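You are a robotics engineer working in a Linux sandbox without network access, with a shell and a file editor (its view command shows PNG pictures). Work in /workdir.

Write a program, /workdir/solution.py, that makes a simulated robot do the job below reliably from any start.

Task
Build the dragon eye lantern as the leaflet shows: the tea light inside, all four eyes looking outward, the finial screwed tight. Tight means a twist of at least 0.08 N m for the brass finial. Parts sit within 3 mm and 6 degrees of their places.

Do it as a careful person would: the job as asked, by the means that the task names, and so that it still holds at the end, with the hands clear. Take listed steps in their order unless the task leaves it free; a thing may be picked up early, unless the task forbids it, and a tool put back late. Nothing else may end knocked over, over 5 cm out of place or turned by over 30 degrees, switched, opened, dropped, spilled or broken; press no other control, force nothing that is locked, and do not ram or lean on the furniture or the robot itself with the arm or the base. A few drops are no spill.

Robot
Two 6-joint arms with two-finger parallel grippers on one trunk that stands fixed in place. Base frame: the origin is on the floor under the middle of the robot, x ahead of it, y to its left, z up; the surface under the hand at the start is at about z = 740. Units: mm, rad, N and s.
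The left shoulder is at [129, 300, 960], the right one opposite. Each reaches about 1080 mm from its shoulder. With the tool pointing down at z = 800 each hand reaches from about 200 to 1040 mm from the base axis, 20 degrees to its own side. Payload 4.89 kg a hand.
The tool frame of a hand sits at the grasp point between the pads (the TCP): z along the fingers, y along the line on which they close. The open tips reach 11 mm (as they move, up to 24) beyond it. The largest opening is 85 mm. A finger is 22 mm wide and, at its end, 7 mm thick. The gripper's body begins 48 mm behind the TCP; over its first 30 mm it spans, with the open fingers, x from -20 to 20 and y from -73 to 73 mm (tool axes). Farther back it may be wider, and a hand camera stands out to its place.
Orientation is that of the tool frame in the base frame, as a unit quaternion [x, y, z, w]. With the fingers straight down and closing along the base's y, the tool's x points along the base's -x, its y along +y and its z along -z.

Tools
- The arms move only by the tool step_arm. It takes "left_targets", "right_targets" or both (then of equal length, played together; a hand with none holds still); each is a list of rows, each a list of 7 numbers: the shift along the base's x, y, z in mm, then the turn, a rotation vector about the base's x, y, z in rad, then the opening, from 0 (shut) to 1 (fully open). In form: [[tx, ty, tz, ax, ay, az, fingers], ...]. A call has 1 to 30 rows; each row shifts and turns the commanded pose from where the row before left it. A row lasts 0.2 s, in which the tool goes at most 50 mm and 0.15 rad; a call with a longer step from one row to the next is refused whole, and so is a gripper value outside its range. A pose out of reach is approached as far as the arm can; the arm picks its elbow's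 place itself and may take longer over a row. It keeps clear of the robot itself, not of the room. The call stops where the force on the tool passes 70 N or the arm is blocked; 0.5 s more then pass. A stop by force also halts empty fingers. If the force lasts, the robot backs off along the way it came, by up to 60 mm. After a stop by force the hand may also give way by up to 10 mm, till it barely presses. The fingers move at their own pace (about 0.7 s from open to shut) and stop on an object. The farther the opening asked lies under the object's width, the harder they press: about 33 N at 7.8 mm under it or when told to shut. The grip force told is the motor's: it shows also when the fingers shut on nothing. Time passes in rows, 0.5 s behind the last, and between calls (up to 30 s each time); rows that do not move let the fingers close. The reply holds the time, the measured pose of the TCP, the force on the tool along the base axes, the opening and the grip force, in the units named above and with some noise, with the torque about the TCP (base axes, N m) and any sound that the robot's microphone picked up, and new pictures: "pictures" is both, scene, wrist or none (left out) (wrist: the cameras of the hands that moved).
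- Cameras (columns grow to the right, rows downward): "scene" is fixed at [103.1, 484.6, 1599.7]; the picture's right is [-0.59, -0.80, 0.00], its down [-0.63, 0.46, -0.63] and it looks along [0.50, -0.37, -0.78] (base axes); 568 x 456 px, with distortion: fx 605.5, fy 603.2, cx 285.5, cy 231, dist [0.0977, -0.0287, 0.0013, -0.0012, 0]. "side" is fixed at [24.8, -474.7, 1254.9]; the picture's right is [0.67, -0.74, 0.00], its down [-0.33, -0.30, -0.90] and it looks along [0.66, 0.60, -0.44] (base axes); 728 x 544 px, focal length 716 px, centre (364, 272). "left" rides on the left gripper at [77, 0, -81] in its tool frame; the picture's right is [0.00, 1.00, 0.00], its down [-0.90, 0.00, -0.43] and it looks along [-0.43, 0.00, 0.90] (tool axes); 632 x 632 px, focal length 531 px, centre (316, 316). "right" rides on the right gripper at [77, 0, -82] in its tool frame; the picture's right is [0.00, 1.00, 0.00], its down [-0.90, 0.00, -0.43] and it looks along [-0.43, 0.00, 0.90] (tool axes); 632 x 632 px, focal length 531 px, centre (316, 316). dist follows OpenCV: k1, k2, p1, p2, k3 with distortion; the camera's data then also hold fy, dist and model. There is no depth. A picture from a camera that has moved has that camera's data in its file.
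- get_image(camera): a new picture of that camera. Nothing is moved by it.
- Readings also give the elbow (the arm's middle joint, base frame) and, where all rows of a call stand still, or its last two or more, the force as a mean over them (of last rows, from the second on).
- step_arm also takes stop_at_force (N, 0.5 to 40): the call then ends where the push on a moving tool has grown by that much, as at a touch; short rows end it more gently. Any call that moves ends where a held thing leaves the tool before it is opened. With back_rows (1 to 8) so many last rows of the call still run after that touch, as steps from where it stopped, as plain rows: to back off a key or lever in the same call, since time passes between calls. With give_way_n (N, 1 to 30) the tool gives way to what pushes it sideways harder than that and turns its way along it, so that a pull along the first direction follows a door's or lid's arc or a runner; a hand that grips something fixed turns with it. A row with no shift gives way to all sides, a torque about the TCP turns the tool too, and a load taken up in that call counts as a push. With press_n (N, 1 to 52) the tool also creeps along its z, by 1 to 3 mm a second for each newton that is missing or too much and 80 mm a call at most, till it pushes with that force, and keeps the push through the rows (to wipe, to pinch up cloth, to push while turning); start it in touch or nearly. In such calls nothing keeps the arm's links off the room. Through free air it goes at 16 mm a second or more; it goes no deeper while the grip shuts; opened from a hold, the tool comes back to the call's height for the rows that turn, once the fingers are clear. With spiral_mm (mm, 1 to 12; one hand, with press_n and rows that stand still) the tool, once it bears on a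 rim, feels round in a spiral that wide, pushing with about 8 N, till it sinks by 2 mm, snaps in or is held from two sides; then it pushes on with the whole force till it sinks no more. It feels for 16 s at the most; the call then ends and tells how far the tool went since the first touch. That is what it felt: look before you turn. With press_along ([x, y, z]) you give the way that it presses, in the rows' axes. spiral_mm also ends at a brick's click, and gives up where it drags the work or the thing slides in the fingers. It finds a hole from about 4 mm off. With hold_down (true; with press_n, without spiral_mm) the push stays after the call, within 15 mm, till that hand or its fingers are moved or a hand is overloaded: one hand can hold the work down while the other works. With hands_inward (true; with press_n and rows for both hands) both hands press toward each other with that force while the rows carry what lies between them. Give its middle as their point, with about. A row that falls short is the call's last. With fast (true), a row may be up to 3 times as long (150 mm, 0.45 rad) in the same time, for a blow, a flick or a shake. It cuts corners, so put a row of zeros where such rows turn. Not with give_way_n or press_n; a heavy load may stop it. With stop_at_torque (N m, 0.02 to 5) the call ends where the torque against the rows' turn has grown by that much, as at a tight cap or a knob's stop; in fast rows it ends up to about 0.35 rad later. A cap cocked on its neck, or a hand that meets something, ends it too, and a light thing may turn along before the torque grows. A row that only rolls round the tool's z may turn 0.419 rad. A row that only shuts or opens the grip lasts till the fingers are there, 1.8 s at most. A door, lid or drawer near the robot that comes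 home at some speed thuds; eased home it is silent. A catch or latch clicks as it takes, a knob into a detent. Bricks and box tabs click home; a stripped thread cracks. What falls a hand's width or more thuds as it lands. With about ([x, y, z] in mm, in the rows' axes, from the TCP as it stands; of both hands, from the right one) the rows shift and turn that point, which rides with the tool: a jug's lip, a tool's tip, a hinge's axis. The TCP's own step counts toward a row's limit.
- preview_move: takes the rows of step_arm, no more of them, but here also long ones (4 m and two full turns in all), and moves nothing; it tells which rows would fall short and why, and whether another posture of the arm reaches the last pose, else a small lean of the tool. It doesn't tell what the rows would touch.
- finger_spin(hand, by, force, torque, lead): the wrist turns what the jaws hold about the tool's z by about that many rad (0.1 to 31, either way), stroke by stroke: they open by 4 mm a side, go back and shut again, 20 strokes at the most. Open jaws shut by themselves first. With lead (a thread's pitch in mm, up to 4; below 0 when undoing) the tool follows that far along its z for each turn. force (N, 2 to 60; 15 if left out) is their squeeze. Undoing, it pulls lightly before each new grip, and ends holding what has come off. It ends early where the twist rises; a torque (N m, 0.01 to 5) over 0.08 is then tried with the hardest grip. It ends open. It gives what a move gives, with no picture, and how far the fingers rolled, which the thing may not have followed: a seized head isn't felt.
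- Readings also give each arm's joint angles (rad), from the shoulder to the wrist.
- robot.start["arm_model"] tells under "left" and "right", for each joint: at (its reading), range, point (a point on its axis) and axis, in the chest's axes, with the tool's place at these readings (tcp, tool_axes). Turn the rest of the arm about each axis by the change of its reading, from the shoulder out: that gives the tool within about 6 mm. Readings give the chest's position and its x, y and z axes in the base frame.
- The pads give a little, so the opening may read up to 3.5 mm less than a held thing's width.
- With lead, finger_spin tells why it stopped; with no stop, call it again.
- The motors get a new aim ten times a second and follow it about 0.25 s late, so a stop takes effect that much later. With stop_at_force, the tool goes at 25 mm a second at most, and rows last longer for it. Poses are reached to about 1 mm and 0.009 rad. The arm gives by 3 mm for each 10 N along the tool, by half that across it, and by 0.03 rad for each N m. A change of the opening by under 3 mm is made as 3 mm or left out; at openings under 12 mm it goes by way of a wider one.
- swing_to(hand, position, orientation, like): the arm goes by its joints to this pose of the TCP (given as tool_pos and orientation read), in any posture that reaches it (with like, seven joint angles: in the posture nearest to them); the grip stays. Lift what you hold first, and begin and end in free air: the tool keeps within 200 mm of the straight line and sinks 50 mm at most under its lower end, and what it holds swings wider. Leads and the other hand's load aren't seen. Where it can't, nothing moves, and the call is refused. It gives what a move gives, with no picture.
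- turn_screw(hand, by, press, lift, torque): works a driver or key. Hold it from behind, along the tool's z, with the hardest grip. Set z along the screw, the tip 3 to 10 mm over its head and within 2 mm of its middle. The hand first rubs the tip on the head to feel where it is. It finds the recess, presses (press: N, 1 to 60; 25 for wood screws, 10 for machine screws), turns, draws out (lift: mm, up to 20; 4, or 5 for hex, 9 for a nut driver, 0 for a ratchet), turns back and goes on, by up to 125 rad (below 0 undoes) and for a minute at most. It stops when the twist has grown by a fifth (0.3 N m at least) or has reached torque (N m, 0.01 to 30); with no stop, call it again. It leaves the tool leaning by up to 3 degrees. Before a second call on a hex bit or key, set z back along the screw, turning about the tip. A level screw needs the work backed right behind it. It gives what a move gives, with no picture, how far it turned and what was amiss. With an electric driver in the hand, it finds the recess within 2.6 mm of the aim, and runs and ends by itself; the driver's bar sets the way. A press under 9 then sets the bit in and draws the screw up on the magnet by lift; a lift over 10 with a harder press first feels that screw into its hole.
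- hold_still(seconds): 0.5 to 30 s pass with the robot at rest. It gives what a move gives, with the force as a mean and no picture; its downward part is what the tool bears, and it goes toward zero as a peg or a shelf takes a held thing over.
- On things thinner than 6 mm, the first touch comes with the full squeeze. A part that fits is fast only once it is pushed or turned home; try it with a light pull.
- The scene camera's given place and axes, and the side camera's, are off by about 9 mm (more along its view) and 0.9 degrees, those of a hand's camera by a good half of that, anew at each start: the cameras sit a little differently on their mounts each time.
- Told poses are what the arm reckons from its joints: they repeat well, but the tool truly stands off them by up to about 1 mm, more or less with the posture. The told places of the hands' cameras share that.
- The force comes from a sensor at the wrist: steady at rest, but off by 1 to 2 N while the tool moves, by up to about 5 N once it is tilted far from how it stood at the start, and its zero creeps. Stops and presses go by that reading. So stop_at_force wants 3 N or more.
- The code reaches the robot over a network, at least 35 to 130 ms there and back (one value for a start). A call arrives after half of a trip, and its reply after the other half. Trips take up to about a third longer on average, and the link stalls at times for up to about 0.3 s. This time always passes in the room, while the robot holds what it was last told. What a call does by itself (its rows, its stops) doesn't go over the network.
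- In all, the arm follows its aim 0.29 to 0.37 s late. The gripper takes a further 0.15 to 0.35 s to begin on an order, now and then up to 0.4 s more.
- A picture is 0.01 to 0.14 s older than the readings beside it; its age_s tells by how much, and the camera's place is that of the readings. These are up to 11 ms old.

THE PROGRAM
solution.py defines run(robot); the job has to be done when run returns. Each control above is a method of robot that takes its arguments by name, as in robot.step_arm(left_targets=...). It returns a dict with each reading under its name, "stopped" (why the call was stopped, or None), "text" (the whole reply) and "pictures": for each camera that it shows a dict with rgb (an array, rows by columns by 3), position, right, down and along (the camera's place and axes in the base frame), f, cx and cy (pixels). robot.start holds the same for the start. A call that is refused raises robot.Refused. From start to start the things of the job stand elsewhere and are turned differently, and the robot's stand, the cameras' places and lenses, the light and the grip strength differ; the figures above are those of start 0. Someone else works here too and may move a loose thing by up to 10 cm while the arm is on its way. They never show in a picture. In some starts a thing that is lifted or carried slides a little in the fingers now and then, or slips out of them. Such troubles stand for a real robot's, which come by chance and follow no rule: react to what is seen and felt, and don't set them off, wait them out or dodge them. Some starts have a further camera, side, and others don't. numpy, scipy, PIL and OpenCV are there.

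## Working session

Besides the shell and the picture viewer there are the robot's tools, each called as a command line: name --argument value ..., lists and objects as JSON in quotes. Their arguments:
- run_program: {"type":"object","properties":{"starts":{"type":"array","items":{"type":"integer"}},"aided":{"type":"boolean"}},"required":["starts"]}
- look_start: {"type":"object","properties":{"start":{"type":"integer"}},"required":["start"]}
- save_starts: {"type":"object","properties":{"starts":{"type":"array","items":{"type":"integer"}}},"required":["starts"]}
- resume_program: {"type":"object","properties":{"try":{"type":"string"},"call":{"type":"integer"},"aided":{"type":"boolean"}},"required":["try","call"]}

Start 0 reads:
time: 0.0
left_tool_pos: [504.7, 520.7, 1074.9]
left_orientation: [-0.001, 1.0, 0.0, 0.0]
left_wrist_force: [0.0, 0.0, 0.0]
left_moment: [0.0, 0.0, 0.0]
left_opening: 85.0
left_gripper_force: 0.0
left_joint angles: [-0.52, -0.12, 0.0, 1.857, 1.738, 1.571, -0.52]
left_elbow: [19.1, 388.9, 1382.1]
right_tool_pos: [559.9, -6.6, 1086.5]
right_orientation: [0.0, 1.0, 0.001, 0.001]
right_wrist_force: [0.0, 0.0, 0.0]
right_moment: [0.0, 0.0, 0.0]
right_opening: 85.0
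right_gripper_force: 0.1
right_joint angles: [0.482, 0.344, 0.0, 1.307, 1.653, 1.571, 0.482]
right_elbow: [183.9, -346.9, 1359.9]
chest position: [-0.0, -0.1, 959.9]
chest axes: [[1.0, 0.0004, 0.0], [-0.0004, 1.0, 0.0], [0.0, 0.0, 1.0]]
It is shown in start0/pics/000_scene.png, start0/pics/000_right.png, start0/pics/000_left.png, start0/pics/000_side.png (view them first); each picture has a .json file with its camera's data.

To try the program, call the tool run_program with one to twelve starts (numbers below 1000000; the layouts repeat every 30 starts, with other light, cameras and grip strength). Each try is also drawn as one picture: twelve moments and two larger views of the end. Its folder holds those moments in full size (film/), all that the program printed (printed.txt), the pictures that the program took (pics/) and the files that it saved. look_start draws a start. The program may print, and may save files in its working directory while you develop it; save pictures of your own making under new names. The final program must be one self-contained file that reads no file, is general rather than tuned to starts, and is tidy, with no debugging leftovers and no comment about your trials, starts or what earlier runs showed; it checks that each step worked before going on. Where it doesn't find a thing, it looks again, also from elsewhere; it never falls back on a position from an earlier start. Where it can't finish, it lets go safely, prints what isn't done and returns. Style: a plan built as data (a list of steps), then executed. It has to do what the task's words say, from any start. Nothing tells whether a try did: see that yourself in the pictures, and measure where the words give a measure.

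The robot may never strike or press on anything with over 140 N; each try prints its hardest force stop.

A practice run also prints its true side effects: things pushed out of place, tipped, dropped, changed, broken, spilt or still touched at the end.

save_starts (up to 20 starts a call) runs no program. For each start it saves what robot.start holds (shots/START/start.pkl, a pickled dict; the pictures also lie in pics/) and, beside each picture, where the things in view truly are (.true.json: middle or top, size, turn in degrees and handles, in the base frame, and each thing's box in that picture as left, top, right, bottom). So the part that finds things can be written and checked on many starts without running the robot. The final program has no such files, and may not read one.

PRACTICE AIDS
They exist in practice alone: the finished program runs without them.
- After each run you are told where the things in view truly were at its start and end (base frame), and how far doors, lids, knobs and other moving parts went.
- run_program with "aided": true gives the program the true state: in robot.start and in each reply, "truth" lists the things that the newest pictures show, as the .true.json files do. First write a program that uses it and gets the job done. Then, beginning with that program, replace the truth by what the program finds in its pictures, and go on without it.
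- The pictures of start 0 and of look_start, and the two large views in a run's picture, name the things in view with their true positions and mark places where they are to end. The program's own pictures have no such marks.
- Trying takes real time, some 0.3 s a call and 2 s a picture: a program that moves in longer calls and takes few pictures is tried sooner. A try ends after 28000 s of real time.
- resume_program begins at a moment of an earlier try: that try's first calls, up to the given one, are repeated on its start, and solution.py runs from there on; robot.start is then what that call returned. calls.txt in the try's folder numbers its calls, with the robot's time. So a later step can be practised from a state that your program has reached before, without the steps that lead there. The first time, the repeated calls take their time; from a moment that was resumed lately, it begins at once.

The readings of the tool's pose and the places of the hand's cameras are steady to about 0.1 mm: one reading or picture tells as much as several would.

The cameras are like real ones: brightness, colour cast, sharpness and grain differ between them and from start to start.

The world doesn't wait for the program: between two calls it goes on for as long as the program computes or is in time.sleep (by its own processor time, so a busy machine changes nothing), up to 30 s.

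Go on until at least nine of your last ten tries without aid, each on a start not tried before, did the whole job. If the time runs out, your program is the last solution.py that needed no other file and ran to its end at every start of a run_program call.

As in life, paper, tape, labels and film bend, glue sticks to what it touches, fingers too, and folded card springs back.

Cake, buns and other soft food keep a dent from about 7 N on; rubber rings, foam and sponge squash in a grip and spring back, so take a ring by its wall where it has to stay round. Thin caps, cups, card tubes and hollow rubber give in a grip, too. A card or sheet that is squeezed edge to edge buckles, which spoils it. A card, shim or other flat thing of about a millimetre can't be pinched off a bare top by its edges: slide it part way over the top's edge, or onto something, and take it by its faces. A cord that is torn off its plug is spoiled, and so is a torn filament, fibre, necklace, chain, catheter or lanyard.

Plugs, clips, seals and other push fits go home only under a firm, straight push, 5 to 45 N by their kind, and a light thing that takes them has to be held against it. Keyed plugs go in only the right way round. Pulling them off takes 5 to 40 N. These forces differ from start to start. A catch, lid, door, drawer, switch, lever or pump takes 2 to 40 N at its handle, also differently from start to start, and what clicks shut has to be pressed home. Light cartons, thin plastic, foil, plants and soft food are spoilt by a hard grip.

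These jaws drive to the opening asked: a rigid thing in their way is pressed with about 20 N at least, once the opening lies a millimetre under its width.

```bash
cd /workdir; ls -laR . | head -50; cat start0/pics/*.json; nproc; free -g; python3 -V; pip list 2>/dev/null
```

```text
.:
total 16
drwxr-xr-x  4 agent agent 4096 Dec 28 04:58 .
drwxr-xr-x 22 root  root  4096 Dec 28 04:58 ..
drwxr-xr-x  2 agent agent 4096 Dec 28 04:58 pics
drwxr-xr-x  3 agent agent 4096 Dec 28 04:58 start0

./pics:
total 8
drwxr-xr-x 2 agent agent 4096 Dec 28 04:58 .
drwxr-xr-x 4 agent agent 4096 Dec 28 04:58 ..

./start0:
total 12
drwxr-xr-x 3 agent agent 4096 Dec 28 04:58 .
drwxr-xr-x 4 agent agent 4096 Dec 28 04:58 ..
drwxr-xr-x 2 agent agent 4096 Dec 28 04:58 pics

./start0/pics:
total 1812
drwxr-xr-x 2 agent agent   4096 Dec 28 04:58 .
drwxr-xr-x 3 agent agent   4096 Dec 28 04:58 ..
-rw-r--r-- 1 agent agent    193 Jan  1  1970 000_left.json
-rw-r--r-- 1 agent agent 389578 Jan  1  1970 000_left.png
-rw-r--r-- 1 agent agent    191 Jan  1  1970 000_right.json
-rw-r--r-- 1 agent agent 472137 Jan  1  1970 000_right.png
-rw-r--r-- 1 agent agent    275 Jan  1  1970 000_scene.json
-rw-r--r-- 1 agent agent 388015 Jan  1  1970 000_scene.png
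-rw-r--r-- 1 agent agent    195 Jan  1  1970 000_side.json
-rw-r--r-- 1 agent agent 570489 Jan  1  1970 000_side.png
{"position": [427.7, 520.4, 1156.3], "right": [-0.0014, 1.0, 0.0004], "down": [0.9026, 0.0011, 0.4304], "along": [0.4304, 0.0009, -0.9026], "f": 531.2, "cx": 316.0, "cy": 316.0, "age_s": 0.131}{"position": [483.1, -5.8, 1167.5], "right": [-0.001, 1.0, 0.0014], "down": [0.9018, 0.0003, 0.4322], "along": [0.4322, 0.0017, -0.9018], "f": 531.2, "cx": 316.0, "cy": 316.0, "age_s": 0.117}{"position": [103.1, 484.6, 1599.7], "right": [-0.5946, -0.804, 0.0], "down": [-0.6258, 0.4628, -0.6278], "along": [0.5048, -0.3733, -0.7783], "f": 605.5, "cx": 285.5, "cy": 231.0, "fy": 603.2, "dist": [0.0977, -0.0287, 0.0013, -0.0012, 0], "model": "radial", "age_s": 0.115}{"position": [24.8, -474.7, 1254.9], "right": [0.6729, -0.7397, 0.0], "down": [-0.3283, -0.2986, -0.8961], "along": [0.6629, 0.603, -0.4438], "f": 715.9, "cx": 364.0, "cy": 272.0, "age_s": 0.122}2
               total        used        free      shared  buff/cache   available
Mem:               3           0           3           0           0           3
Swap:              0           0           0
Python 3.13.15
```

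View /workdir/start0/pics/000_scene.png

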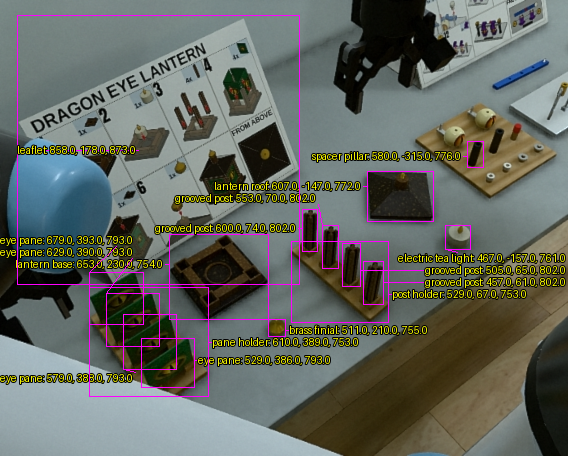

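View /workdir/start0/pics/000_right.png

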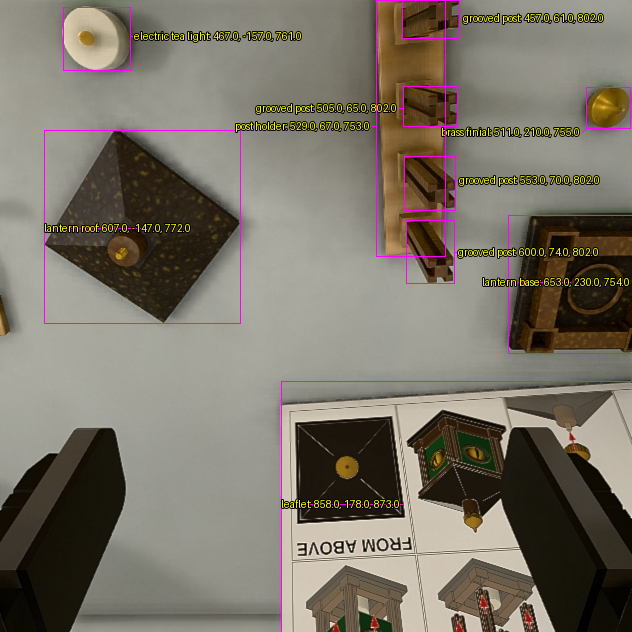

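View /workdir/start0/pics/000_left.png

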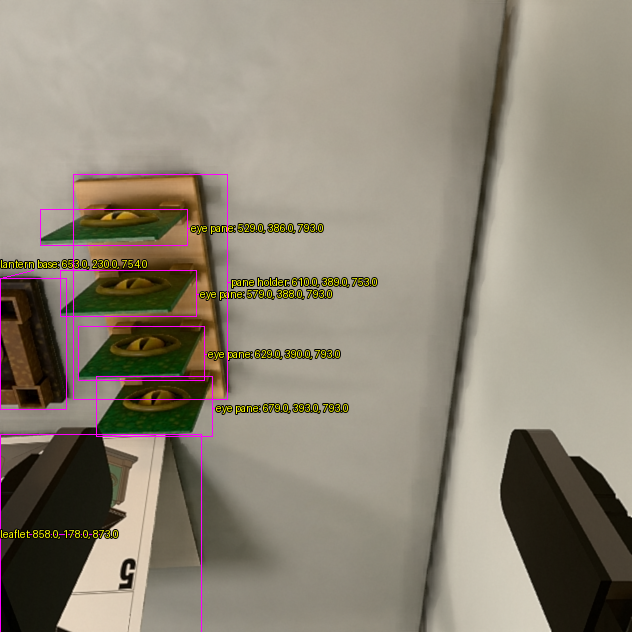

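View /workdir/start0/pics/000_side.png

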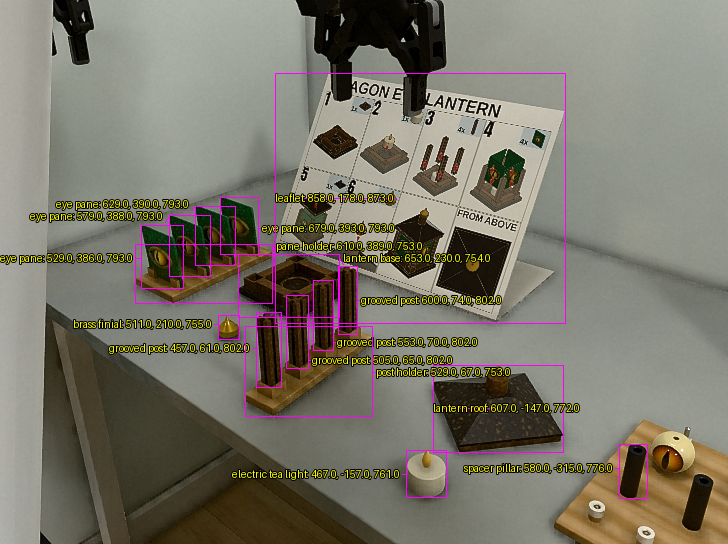

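save_starts --starts '[0,1,2,3,4,5,6,7,8,9,10,11,12,13,14,15,16,17,18,19]'

```text
shots/0: start.pkl, pics/000_scene.true.json, pics/000_right.true.json, pics/000_left.true.json, pics/000_side.true.json
shots/1: start.pkl, pics/000_scene.true.json, pics/000_right.true.json, pics/000_left.true.json, pics/000_side.true.json
shots/2: start.pkl, pics/000_scene.true.json, pics/000_right.true.json, pics/000_left.true.json, pics/000_side.true.json
shots/3: start.pkl, pics/000_scene.true.json, pics/000_right.true.json, pics/000_left.true.json, pics/000_side.true.json
shots/4: start.pkl, pics/000_scene.true.json, pics/000_right.true.json, pics/000_left.true.json, pics/000_side.true.json
shots/5: start.pkl, pics/000_scene.true.json, pics/000_right.true.json, pics/000_left.true.json, pics/000_side.true.json
shots/6: start.pkl, pics/000_scene.true.json, pics/000_right.true.json, pics/000_left.true.json, pics/000_side.true.json
shots/7: start.pkl, pics/000_scene.true.json, pics/000_right.true.json, pics/000_left.true.json, pics/000_side.true.json
shots/8: start.pkl, pics/000_scene.true.json, pics/000_right.true.json, pics/000_left.true.json, pics/000_side.true.json
shots/9: start.pkl, pics/000_scene.true.json, pics/000_right.true.json, pics/000_left.true.json, pics/000_side.true.json
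shots/10: start.pkl, pics/000_scene.true.json, pics/000_right.true.json, pics/000_left.true.json, pics/000_side.true.json
shots/11: start.pkl, pics/000_scene.true.json, pics/000_right.true.json, pics/000_left.true.json, pics/000_side.true.json
shots/12: start.pkl, pics/000_scene.true.json, pics/000_right.true.json, pics/000_left.true.json, pics/000_side.true.json
shots/13: start.pkl, pics/000_scene.true.json, pics/000_right.true.json, pics/000_left.true.json, pics/000_side.true.json
shots/14: start.pkl, pics/000_scene.true.json, pics/000_right.true.json, pics/000_left.true.json, pics/000_side.true.json
shots/15: start.pkl, pics/000_scene.true.json, pics/000_right.true.json, pics/000_left.true.json, pics/000_side.true.json
shots/16: start.pkl, pics/000_scene.true.json, pics/000_right.true.json, pics/000_left.true.json, pics/000_side.true.json
shots/17: start.pkl, pics/000_scene.true.json, pics/000_right.true.json, pics/000_left.true.json, pics/000_side.true.json
shots/18: start.pkl, pics/000_scene.true.json, pics/000_right.true.json, pics/000_left.true.json, pics/000_side.true.json
shots/19: start.pkl, pics/000_scene.true.json, pics/000_right.true.json, pics/000_left.true.json, pics/000_side.true.json
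```

save_starts --starts '[20,21,22,23,24,25,26,27,28,29]'

```text
shots/20: start.pkl, pics/000_scene.true.json, pics/000_right.true.json, pics/000_left.true.json, pics/000_side.true.json
shots/21: start.pkl, pics/000_scene.true.json, pics/000_right.true.json, pics/000_left.true.json, pics/000_side.true.json
shots/22: start.pkl, pics/000_scene.true.json, pics/000_right.true.json, pics/000_left.true.json, pics/000_side.true.json
shots/23: start.pkl, pics/000_scene.true.json, pics/000_right.true.json, pics/000_left.true.json, pics/000_side.true.json
shots/24: start.pkl, pics/000_scene.true.json, pics/000_right.true.json, pics/000_left.true.json, pics/000_side.true.json
shots/25: start.pkl, pics/000_scene.true.json, pics/000_right.true.json, pics/000_left.true.json, pics/000_side.true.json
shots/26: start.pkl, pics/000_scene.true.json, pics/000_right.true.json, pics/000_left.true.json, pics/000_side.true.json
shots/27: start.pkl, pics/000_scene.true.json, pics/000_right.true.json, pics/000_left.true.json, pics/000_side.true.json
shots/28: start.pkl, pics/000_scene.true.json, pics/000_right.true.json, pics/000_left.true.json, pics/000_side.true.json
shots/29: start.pkl, pics/000_scene.true.json, pics/000_right.true.json, pics/000_left.true.json, pics/000_side.true.json
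```

```bash
cd /workdir; ls -R shots/0; for c in scene right left side; do echo $c; cat shots/0/pics/000_$c.true.json; echo; done; python3 -c "
import pickle,numpy as np
d=pickle.load(open('shots/0/start.pkl','rb'))
for k,v in d.items():
    if k=='pictures':
        for c,p in v.items(): print(c,{a:(b.shape if hasattr(b,'shape') and a=='rgb' else b) for a,b in p.items()})
    else: print(k,repr(v))
import scipy,cv2,PIL; print(np.__version__,scipy.__version__,cv2.__version__,PIL.__version__)
"; python3 -c "import matplotlib; print(matplotlib.__version__)"; python3 -c "import torch"; python3 -c "import sklearn"; which gcc g++ cc; python3 -c "help('modules')" 2>/dev/null | tail -80
```

```text
shots/0:
pics
start.pkl

shots/0/pics:
000_left.json
000_left.png
000_left.true.json
000_right.json
000_right.png
000_right.true.json
000_scene.json
000_scene.png
000_scene.true.json
000_side.json
000_side.png
000_side.true.json
scene
{"time_s": 0.0, "things": [{"name": "lantern base", "centre": [653.0, 230.0, 754.0], "size": [122.0, 122.0, 28.0], "yaw": -180.0, "tilt": 0, "foot_top_z": [740.0, 768.0], "box": [169, 234, 268, 319]}, {"name": "electric tea light", "centre": [467.0, -157.0, 761.0], "size": [38.0, 38.0, 43.0], "yaw": -5.0, "tilt": 0, "foot_top_z": [740.0, 783.0], "box": [445, 225, 470, 249]}, {"name": "grooved post", "centre": [457.0, 61.0, 802.0], "size": [16.0, 16.0, 100.0], "yaw": -85.0, "tilt": 0, "foot_top_z": [752.0, 852.0], "box": [363, 261, 383, 304]}, {"name": "eye pane", "centre": [529.0, 386.0, 793.0], "size": [75.0, 11.0, 83.0], "yaw": -87.0, "tilt": 3, "foot_top_z": [752.0, 835.0], "box": [141, 338, 194, 387]}, {"name": "grooved post", "centre": [505.0, 65.0, 802.0], "size": [16.0, 16.0, 100.0], "yaw": -85.0, "tilt": 0, "foot_top_z": [752.0, 852.0], "box":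 [342, 243, 360, 286]}, {"name": "eye pane", "centre": [579.0, 388.0, 793.0], "size": [75.0, 11.0, 83.0], "yaw": -87.0, "tilt": 3, "foot_top_z": [752.0, 835.0], "box": [123, 314, 176, 369]}, {"name": "grooved post", "centre": [553.0, 70.0, 802.0], "size": [16.0, 16.0, 100.0], "yaw": -85.0, "tilt": 0, "foot_top_z": [752.0, 852.0], "box": [322, 225, 338, 268]}, {"name": "eye pane", "centre": [629.0, 390.0, 793.0], "size": [75.0, 11.0, 83.0], "yaw": -87.0, "tilt": 3, "foot_top_z": [752.0, 835.0], "box": [106, 293, 159, 346]}, {"name": "grooved post", "centre": [600.0, 74.0, 802.0], "size": [16.0, 16.0, 100.0], "yaw": -85.0, "tilt": 0, "foot_top_z": [752.0, 852.0], "box": [302, 209, 317, 251]}, {"name": "eye pane", "centre": [679.0, 393.0, 793.0], "size": [75.0, 11.0, 83.0], "yaw": -87.0, "tilt": 3, "foot_top_z": [752.0, 835.0], "box": [89, 272, 143, 324]}, {"name": "lantern roof", "centre": [607.0, -147.0, 772.0], "size": [114.0, 114.0, 65.0], "yaw": 51.0, "tilt": 0, "foot_top_z": [740.0, 805.0], "box": [367, 171, 433, 221]}, {"name": "brass finial", "centre": [511.0, 210.0, 755.0], "size": [27.0, 27.0, 31.0], "yaw": 28.0, "tilt": 0, "foot_top_z": [740.0, 771.0], "box": [268, 319, 285, 336]}, {"name": "post holder", "centre": [529.0, 67.0, 753.0], "size": [46.0, 190.0, 26.0], "yaw": -85.0, "tilt": 0, "foot_top_z": [740.0, 766.0], "box": [291, 241, 388, 322]}, {"name": "pane holder", "centre": [610.0, 389.0, 753.0], "size": [92.0, 200.0, 26.0], "yaw": -87.0, "tilt": 0, "foot_top_z": [740.0, 766.0], "box": [89, 287, 208, 396]}, {"name": "leaflet", "centre": [858.0, 178.0, 873.0], "size": [420.0, 193.0, 265.0], "yaw": -86.0, "tilt": 0, "foot_top_z": [740.0, 1005.0], "box": [17, 15, 299, 284]}, {"name": "spacer pillar", "centre": [580.0, -315.0, 776.0], "size": [16.0, 16.0, 53.0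], "yaw": -90.0, "tilt": 0, "foot_top_z": [750.0, 803.0], "box": [467, 141, 483, 167]}]}
right
{"time_s": 0.0, "things": [{"name": "lantern base", "centre": [653.0, 230.0, 754.0], "size": [122.0, 122.0, 28.0], "yaw": -180.0, "tilt": 0, "foot_top_z": [740.0, 768.0], "box": [508, 215, 632, 353]}, {"name": "electric tea light", "centre": [467.0, -157.0, 761.0], "size": [38.0, 38.0, 43.0], "yaw": -5.0, "tilt": 0, "foot_top_z": [740.0, 783.0], "box": [63, 7, 130, 70]}, {"name": "grooved post", "centre": [457.0, 61.0, 802.0], "size": [16.0, 16.0, 100.0], "yaw": -85.0, "tilt": 0, "foot_top_z": [752.0, 852.0], "box": [402, 0, 459, 38]}, {"name": "eye pane", "centre": [529.0, 386.0, 793.0], "size": [75.0, 11.0, 83.0], "yaw": -87.0, "tilt": 3, "foot_top_z": [752.0, 835.0]}, {"name": "grooved post", "centre": [505.0, 65.0, 802.0], "size": [16.0, 16.0, 100.0], "yaw": -85.0, "tilt": 0, "foot_top_z": [752.0, 852.0], "box": [403, 86, 457, 126]}, {"name": "eye pane", "centre": [579.0, 388.0, 793.0], "size": [75.0, 11.0, 83.0], "yaw": -87.0, "tilt": 3, "foot_top_z": [752.0, 835.0]}, {"name": "grooved post", "centre": [553.0, 70.0, 802.0], "size": [16.0, 16.0, 100.0], "yaw": -85.0, "tilt": 0, "foot_top_z": [752.0, 852.0], "box": [404, 156, 455, 210]}, {"name": "eye pane", "centre": [629.0, 390.0, 793.0], "size": [75.0, 11.0, 83.0], "yaw": -87.0, "tilt": 3, "foot_top_z": [752.0, 835.0]}, {"name": "grooved post", "centre": [600.0, 74.0, 802.0], "size": [16.0, 16.0, 100.0], "yaw": -85.0, "tilt": 0, "foot_top_z": [752.0, 852.0], "box": [406, 220, 454, 283]}, {"name": "eye pane", "centre": [679.0, 393.0, 793.0], "size": [75.0, 11.0, 83.0], "yaw": -87.0, "tilt": 3, "foot_top_z": [752.0, 835.0]}, {"name": "lantern roof", "centre": [607.0, -147.0, 772.0], "size": [114.0, 114.0, 65.0], "yaw": 51.0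, "tilt": 0, "foot_top_z": [740.0, 805.0], "box": [44, 130, 240, 323]}, {"name": "brass finial", "centre": [511.0, 210.0, 755.0], "size": [27.0, 27.0, 31.0], "yaw": 28.0, "tilt": 0, "foot_top_z": [740.0, 771.0], "box": [586, 87, 630, 128]}, {"name": "post holder", "centre": [529.0, 67.0, 753.0], "size": [46.0, 190.0, 26.0], "yaw": -85.0, "tilt": 0, "foot_top_z": [740.0, 766.0], "box": [376, 0, 445, 256]}, {"name": "pane holder", "centre": [610.0, 389.0, 753.0], "size": [92.0, 200.0, 26.0], "yaw": -87.0, "tilt": 0, "foot_top_z": [740.0, 766.0]}, {"name": "leaflet", "centre": [858.0, 178.0, 873.0], "size": [420.0, 193.0, 265.0], "yaw": -86.0, "tilt": 0, "foot_top_z": [740.0, 1005.0], "box": [281, 381, 632, 632]}, {"name": "spacer pillar", "centre": [580.0, -315.0, 776.0], "size": [16.0, 16.0, 53.0], "yaw": -90.0, "tilt": 0, "foot_top_z": [750.0, 803.0]}]}
left
{"time_s": 0.0, "things": [{"name": "lantern base", "centre": [653.0, 230.0, 754.0], "size": [122.0, 122.0, 28.0], "yaw": -180.0, "tilt": 0, "foot_top_z": [740.0, 768.0], "box": [0, 278, 66, 409]}, {"name": "electric tea light", "centre": [467.0, -157.0, 761.0], "size": [38.0, 38.0, 43.0], "yaw": -5.0, "tilt": 0, "foot_top_z": [740.0, 783.0]}, {"name": "grooved post", "centre": [457.0, 61.0, 802.0], "size": [16.0, 16.0, 100.0], "yaw": -85.0, "tilt": 0, "foot_top_z": [752.0, 852.0]}, {"name": "eye pane", "centre": [529.0, 386.0, 793.0], "size": [75.0, 11.0, 83.0], "yaw": -87.0, "tilt": 3, "foot_top_z": [752.0, 835.0], "box": [40, 209, 187, 245]}, {"name": "grooved post", "centre": [505.0, 65.0, 802.0], "size": [16.0, 16.0, 100.0], "yaw": -85.0, "tilt": 0, "foot_top_z": [752.0, 852.0]}, {"name": "eye pane", "centre": [579.0, 388.0, 793.0], "size": [75.0, 11.0, 83.0], "yaw": -87.0, "tilt": 3, "foot_top_z": [752.0, 835.0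], "box": [60, 270, 196, 316]}, {"name": "grooved post", "centre": [553.0, 70.0, 802.0], "size": [16.0, 16.0, 100.0], "yaw": -85.0, "tilt": 0, "foot_top_z": [752.0, 852.0]}, {"name": "eye pane", "centre": [629.0, 390.0, 793.0], "size": [75.0, 11.0, 83.0], "yaw": -87.0, "tilt": 3, "foot_top_z": [752.0, 835.0], "box": [78, 326, 204, 380]}, {"name": "grooved post", "centre": [600.0, 74.0, 802.0], "size": [16.0, 16.0, 100.0], "yaw": -85.0, "tilt": 0, "foot_top_z": [752.0, 852.0]}, {"name": "eye pane", "centre": [679.0, 393.0, 793.0], "size": [75.0, 11.0, 83.0], "yaw": -87.0, "tilt": 3, "foot_top_z": [752.0, 835.0], "box": [96, 376, 212, 436]}, {"name": "lantern roof", "centre": [607.0, -147.0, 772.0], "size": [114.0, 114.0, 65.0], "yaw": 51.0, "tilt": 0, "foot_top_z": [740.0, 805.0]}, {"name": "brass finial", "centre": [511.0, 210.0, 755.0], "size": [27.0, 27.0, 31.0], "yaw": 28.0, "tilt": 0, "foot_top_z": [740.0, 771.0]}, {"name": "post holder", "centre": [529.0, 67.0, 753.0], "size": [46.0, 190.0, 26.0], "yaw": -85.0, "tilt": 0, "foot_top_z": [740.0, 766.0]}, {"name": "pane holder", "centre": [610.0, 389.0, 753.0], "size": [92.0, 200.0, 26.0], "yaw": -87.0, "tilt": 0, "foot_top_z": [740.0, 766.0], "box": [73, 174, 227, 399]}, {"name": "leaflet", "centre": [858.0, 178.0, 873.0], "size": [420.0, 193.0, 265.0], "yaw": -86.0, "tilt": 0, "foot_top_z": [740.0, 1005.0], "box": [0, 434, 201, 632]}, {"name": "spacer pillar", "centre": [580.0, -315.0, 776.0], "size": [16.0, 16.0, 53.0], "yaw": -90.0, "tilt": 0, "foot_top_z": [750.0, 803.0]}]}
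side
{"time_s": 0.0, "things": [{"name": "lantern base", "centre": [653.0, 230.0, 754.0], "size": [122.0, 122.0, 28.0], "yaw": -180.0, "tilt": 0, "foot_top_z": [740.0, 768.0], "box": [238, 254, 339, 317]}, {"name": "electric tea light", "centre": [467.0, -157.0, 761.0], "size": [38.0, 38.0, 43.0], "yaw": -5.0, "tilt": 0, "foot_top_z": [740.0, 783.0], "box": [406, 450, 446, 497]}, {"name": "grooved post", "centre": [457.0, 61.0, 802.0], "size": [16.0, 16.0, 100.0], "yaw": -85.0, "tilt": 0, "foot_top_z": [752.0, 852.0], "box": [256, 312, 281, 387]}, {"name": "eye pane", "centre": [529.0, 386.0, 793.0], "size": [75.0, 11.0, 83.0], "yaw": -87.0, "tilt": 3, "foot_top_z": [752.0, 835.0], "box": [141, 225, 183, 288]}, {"name": "grooved post", "centre": [505.0, 65.0, 802.0], "size": [16.0, 16.0, 100.0], "yaw": -85.0, "tilt": 0, "foot_top_z": [752.0, 852.0], "box": [286, 295, 308, 368]}, {"name": "eye pane", "centre": [579.0, 388.0, 793.0], "size": [75.0, 11.0, 83.0], "yaw": -87.0, "tilt": 3, "foot_top_z": [752.0, 835.0], "box": [169, 215, 210, 276]}, {"name": "grooved post", "centre": [553.0, 70.0, 802.0], "size": [16.0, 16.0, 100.0], "yaw": -85.0, "tilt": 0, "foot_top_z": [752.0, 852.0], "box": [313, 280, 333, 350]}, {"name": "eye pane", "centre": [629.0, 390.0, 793.0], "size": [75.0, 11.0, 83.0], "yaw": -87.0, "tilt": 3, "foot_top_z": [752.0, 835.0], "box": [195, 206, 235, 265]}, {"name": "grooved post", "centre": [600.0, 74.0, 802.0], "size": [16.0, 16.0, 100.0], "yaw": -85.0, "tilt": 0, "foot_top_z": [752.0, 852.0], "box": [338, 266, 357, 334]}, {"name": "eye pane", "centre": [679.0, 393.0, 793.0], "size": [75.0, 11.0, 83.0], "yaw": -87.0, "tilt": 3, "foot_top_z": [752.0, 835.0], "box": [220, 197, 258, 254]}, {"name": "lantern roof", "centre": [607.0, -147.0, 772.0], "size":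 [114.0, 114.0, 65.0], "yaw": 51.0, "tilt": 0, "foot_top_z": [740.0, 805.0], "box": [433, 365, 563, 452]}, {"name": "brass finial", "centre": [511.0, 210.0, 755.0], "size": [27.0, 27.0, 31.0], "yaw": 28.0, "tilt": 0, "foot_top_z": [740.0, 771.0], "box": [218, 315, 239, 339]}, {"name": "post holder", "centre": [529.0, 67.0, 753.0], "size": [46.0, 190.0, 26.0], "yaw": -85.0, "tilt": 0, "foot_top_z": [740.0, 766.0], "box": [245, 326, 372, 416]}, {"name": "pane holder", "centre": [610.0, 389.0, 753.0], "size": [92.0, 200.0, 26.0], "yaw": -87.0, "tilt": 0, "foot_top_z": [740.0, 766.0], "box": [135, 244, 272, 303]}, {"name": "leaflet", "centre": [858.0, 178.0, 873.0], "size": [420.0, 193.0, 265.0], "yaw": -86.0, "tilt": 0, "foot_top_z": [740.0, 1005.0], "box": [275, 73, 565, 323]}, {"name": "spacer pillar", "centre": [580.0, -315.0, 776.0], "size": [16.0, 16.0, 53.0], "yaw": -90.0, "tilt": 0, "foot_top_z": [750.0, 803.0], "box": [619, 444, 647, 498]}]}
stopped None
text 'time: 0.0\nleft_tool_pos: [504.7, 520.7, 1074.9]\nleft_orientation: [-0.001, 1.0, 0.0, 0.0]\nleft_wrist_force: [0.0, 0.0, 0.0]\nleft_moment: [0.0, 0.0, 0.0]\nleft_opening: 85.0\nleft_gripper_force: 0.0\nleft_joint angles: [-0.52, -0.12, 0.0, 1.857, 1.738, 1.571, -0.52]\nleft_elbow: [19.1, 388.9, 1382.1]\nright_tool_pos: [559.9, -6.6, 1086.5]\nright_orientation: [0.0, 1.0, 0.001, 0.001]\nright_wrist_force: [0.0, 0.0, 0.0]\nright_moment: [0.0, 0.0, 0.0]\nright_opening: 85.0\nright_gripper_force: 0.1\nright_joint angles: [0.482, 0.344, 0.0, 1.307, 1.653, 1.571, 0.482]\nright_elbow: [183.9, -346.9, 1359.9]\nchest position: [-0.0, -0.1, 959.9]\nchest axes: [[1.0, 0.0004, 0.0], [-0.0004, 1.0, 0.0], [0.0, 0.0, 1.0]]'
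time 0.0
left_tool_pos [504.7, 520.7, 1074.9]
left_orientation [-0.001, 1.0, 0.0, 0.0]
left_wrist_force [0.0, 0.0, 0.0]
left_moment [0.0, 0.0, 0.0]
left_opening 85.0
left_gripper_force 0.0
left_joint angles [-0.52, -0.12, 0.0, 1.857, 1.738, 1.571, -0.52]
left_elbow [19.1, 388.9, 1382.1]
right_tool_pos [559.9, -6.6, 1086.5]
right_orientation [0.0, 1.0, 0.001, 0.001]
right_wrist_force [0.0, 0.0, 0.0]
right_moment [0.0, 0.0, 0.0]
right_opening 85.0
right_gripper_force 0.1
right_joint angles [0.482, 0.344, 0.0, 1.307, 1.653, 1.571, 0.482]
right_elbow [183.9, -346.9, 1359.9]
chest position [-0.0, -0.1, 959.9]
chest axes [[1.0, 0.0004, 0.0], [-0.0004, 1.0, 0.0], [0.0, 0.0, 1.0]]
scene {'position': array([ 103.1,  484.6, 1599.7]), 'right': array([-0.5946, -0.804 ,  0.    ]), 'down': array([-0.6258,  0.4628, -0.6278]), 'along': array([ 0.5048, -0.3733, -0.7783]), 'f': 605.5, 'cx': 285.5, 'cy': 231.0, 'fy': 603.2, 'dist': array([ 0.0977, -0.0287,  0.0013, -0.0012,  0.    ]), 'model': 'radial', 'age_s': 0.115, 'rgb': (456, 568, 3)}
right {'position': array([ 483.1,   -5.8, 1167.5]), 'right': array([-0.001 ,  1.    ,  0.0014]), 'down': array([9.018e-01, 3.000e-04, 4.322e-01]), 'along': array([ 0.4322,  0.0017, -0.9018]), 'f': 531.2, 'cx': 316.0, 'cy': 316.0, 'age_s': 0.117, 'rgb': (632, 632, 3)}
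left {'position': array([ 427.7,  520.4, 1156.3]), 'right': array([-1.4e-03,  1.0e+00,  4.0e-04]), 'down': array([0.9026, 0.0011, 0.4304]), 'along': array([ 4.304e-01,  9.000e-04, -9.026e-01]), 'f': 531.2, 'cx': 316.0, 'cy': 316.0, 'age_s': 0.131, 'rgb': (632, 632, 3)}
side {'position': array([  24.8, -474.7, 1254.9]), 'right': array([ 0.6729, -0.7397,  0.    ]), 'down': array([-0.3283, -0.2986, -0.8961]), 'along': array([ 0.6629,  0.603 , -0.4438]), 'f': 715.9, 'cx': 364.0, 'cy': 272.0, 'age_s': 0.122, 'rgb': (544, 728, 3)}
arm_model {'left': {'at': [-0.52011, -0.11973, 0.0, 1.85755, 1.73817, 1.57115, -0.51941], 'range': [[-2.96706, 2.96706], [-1.65806, 1.95477], [0.0, 0.0], [0.03491, 2.86234], [-1.15192, 4.76475], [-2.96706, 2.96706], [-3.05433, 3.05433]], 'point': [[60.0, 420.0, 0.0], [128.6, 300.2, 0.0], [128.6, 300.2, 0.0], [19.4, 388.7, 422.0], [354.9, 580.8, 356.8], [418.0, 470.6, 356.8], [504.8, 520.3, 256.8]], 'axis': [[0.0, 0.0, -1.0], [-0.4969, 0.8678, 0.0], [0.0, 0.0, 0.0], [-0.4969, 0.8678, 0.0], [0.4969, -0.8678, 0.0], [0.8678, 0.4969, 0.0004], [-0.0002, -0.0005, 1.0]], 'slides': [False, False, False, False, False, False, False], 'tcp': [504.8, 520.4, 114.8], 'tool_axes': [[-1.0, -0.0007, -0.0002], [-0.0007, 1.0, 0.0005], [0.0002, 0.0005, -1.0]]}, 'right': {'at': [0.48223, 0.3447, 0.0, 1.3069, 1.65352, 1.57062, 0.48189], 'range': [[-2.96706, 2.96706], [-1.65806, 1.95477], [0.0, 0.0], [0.03491, 2.86234], [-1.15192, 4.76475], [-2.96706, 2.96706], [-3.05433, 3.05433]], 'point': [[60.0, -420.0, 0.0], [-4.0, -297.7, 0.0], [-4.0, -297.7, 0.0], [184.0, -347.2, 400.0], [530.1, -166.0, 368.4], [471.2, -53.5, 368.4], [560.0, -7.0, 268.6]], 'axis': [[0.0, 0.0, 1.0], [-0.4638, 0.886, 0.0], [0.0, 0.0, 0.0], [-0.4638, 0.886, 0.0], [0.4638, -0.886, 0.0], [-0.886, -0.4638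, -0.002], [0.0017, 0.001, -1.0]], 'slides': [False, False, False, False, False, False, False], 'tcp': [560.2, -6.9, 126.5], 'tool_axes': [[-1.0, -0.0004, -0.0017], [-0.0004, 1.0, 0.001], [0.0017, 0.001, -1.0]]}}
2.3.5 1.16.1 4.12.0 12.3.0
__future__          _string             fileinput           resource
__hello__           _strptime           fnmatch             rlcompleter
__phello__          _struct             fractions           robot_link
_abc                _suggestions        fsspec              runpy
_aix_support        _symtable           ftplib              sched
_android_support    _sysconfig          functools           scipy
_apple_support      _sysconfigdata__linux_x86_64-linux-gnu gc                  secrets
_ast                _testbuffer         genericpath         select
_asyncio            _testcapi           getopt              selectors
_bisect             _testclinic         getpass             shelve
_blake2             _testclinic_limited gettext             shlex
_bz2                _testexternalinspection glfw                shutil
_codecs             _testimportmultiple glob                signal
_codecs_cn          _testinternalcapi   graphlib            site
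_codecs_hk          _testlimitedcapi    grp                 smtplib
_codecs_iso2022     _testmultiphase     gzip                socket
_codecs_jp          _testsinglephase    hashlib             socketserver
_codecs_kr          _thread             heapq               sqlite3
_codecs_tw          _threading_local    hmac                sre_compile
_collections        _tokenize           html                sre_constants
_collections_abc    _tracemalloc        http                sre_parse
_colorize           _typing             idlelib             ssl
_compat_pickle      _uuid               imaplib             stat
_compression        _warnings           importlib           statistics
_contextvars        _weakref            importlib_resources string
_csv                _weakrefset         inspect             stringprep
_ctypes             _xxtestfuzz         io                  struct
_ctypes_test        _zoneinfo           ipaddress           subprocess
_curses             abc                 itertools           symtable
_curses_panel       absl                json                sys
_datetime           antigravity         keyword             sysconfig
_dbm                argparse            linecache           syslog
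_decimal            array               locale              tabnanny
_elementtree        ast                 logging             tarfile
_functools          asyncio             lzma                tempfile
_gdbm               atexit              mailbox             termios
_hashlib            base64              marshal             test
_heapq              bdb                 math                textwrap
_imp                binascii            mimetypes           this
_interpchannels     bisect              mmap                threading
_interpqueues       builtins            modulefinder        time
_interpreters       bz2                 mujoco              timeit
_io                 cProfile            multiprocessing     tkinter
_ios_support        calendar            netrc               token
_json               cmath               ntpath              tokenize
_locale             cmd                 nturl2path          tomllib
_lsprof             code                numbers             trace
_lzma               codecs              numpy               traceback
_markupbase         codeop              opcode              tracemalloc
_md5                collections         operator            tty
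_multibytecodec     colorsys            optparse            turtle
_multiprocessing    compileall          os                  turtledemo
_opcode             concurrent          pathlib             types
_opcode_metadata    configparser        pdb                 typing
_operator           contextlib          pickle              typing_extensions
_osx_support        contextvars         pickletools         unicodedata
_pickle             copy                pkgutil             unittest
_posixshmem         copyreg             platform            urllib
_posixsubprocess    csv                 plistlib            uuid
_py_abc             ctypes              poplib              venv
_pydatetime         curses              posix               warnings
_pydecimal          cv2                 posixpath           wave
_pyio               dataclasses         pprint              weakref
_pylong             datetime            profile             webbrowser
_pyrepl             dbm                 pstats              wsgiref
_queue              decimal             pty                 xml
_random             difflib             pwd                 xmlrpc
_sha1               dis                 py_compile          xxlimited
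_sha2               doctest             pyclbr              xxlimited_35
_sha3               email               pydoc               xxsubtype
_signal             encodings           pydoc_data          zipapp
_sitebuiltins       ensurepip           pyexpat             zipfile
_socket             enum                queue               zipimport
_sqlite3            errno               quopri              zipp
_sre                etils               random              zlib
_ssl                faulthandler        re                  zoneinfo

Enter any module name to get more help.  Or, type "modules spam" to search
for modules whose name or summary contain the string "spam".
Traceback (most recent call last):
  File "<string>", line 1, in <module>
    import matplotlib; print(matplotlib.__version__)
    ^^^^^^^^^^^^^^^^^
ModuleNotFoundError: No module named 'matplotlib'
Traceback (most recent call last):
  File "<string>", line 1, in <module>
    import torch
ModuleNotFoundError: No module named 'torch'
Traceback (most recent call last):
  File "<string>", line 1, in <module>
    import sklearn
ModuleNotFoundError: No module named 'sklearn'
which: no gcc in (/usr/local/sbin:/usr/local/bin:/usr/sbin:/usr/bin:/sbin:/bin)
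which: no g++ in (/usr/local/sbin:/usr/local/bin:/usr/sbin:/usr/bin:/sbin:/bin)
which: no cc in (/usr/local/sbin:/usr/local/bin:/usr/sbin:/usr/bin:/sbin:/bin)
```

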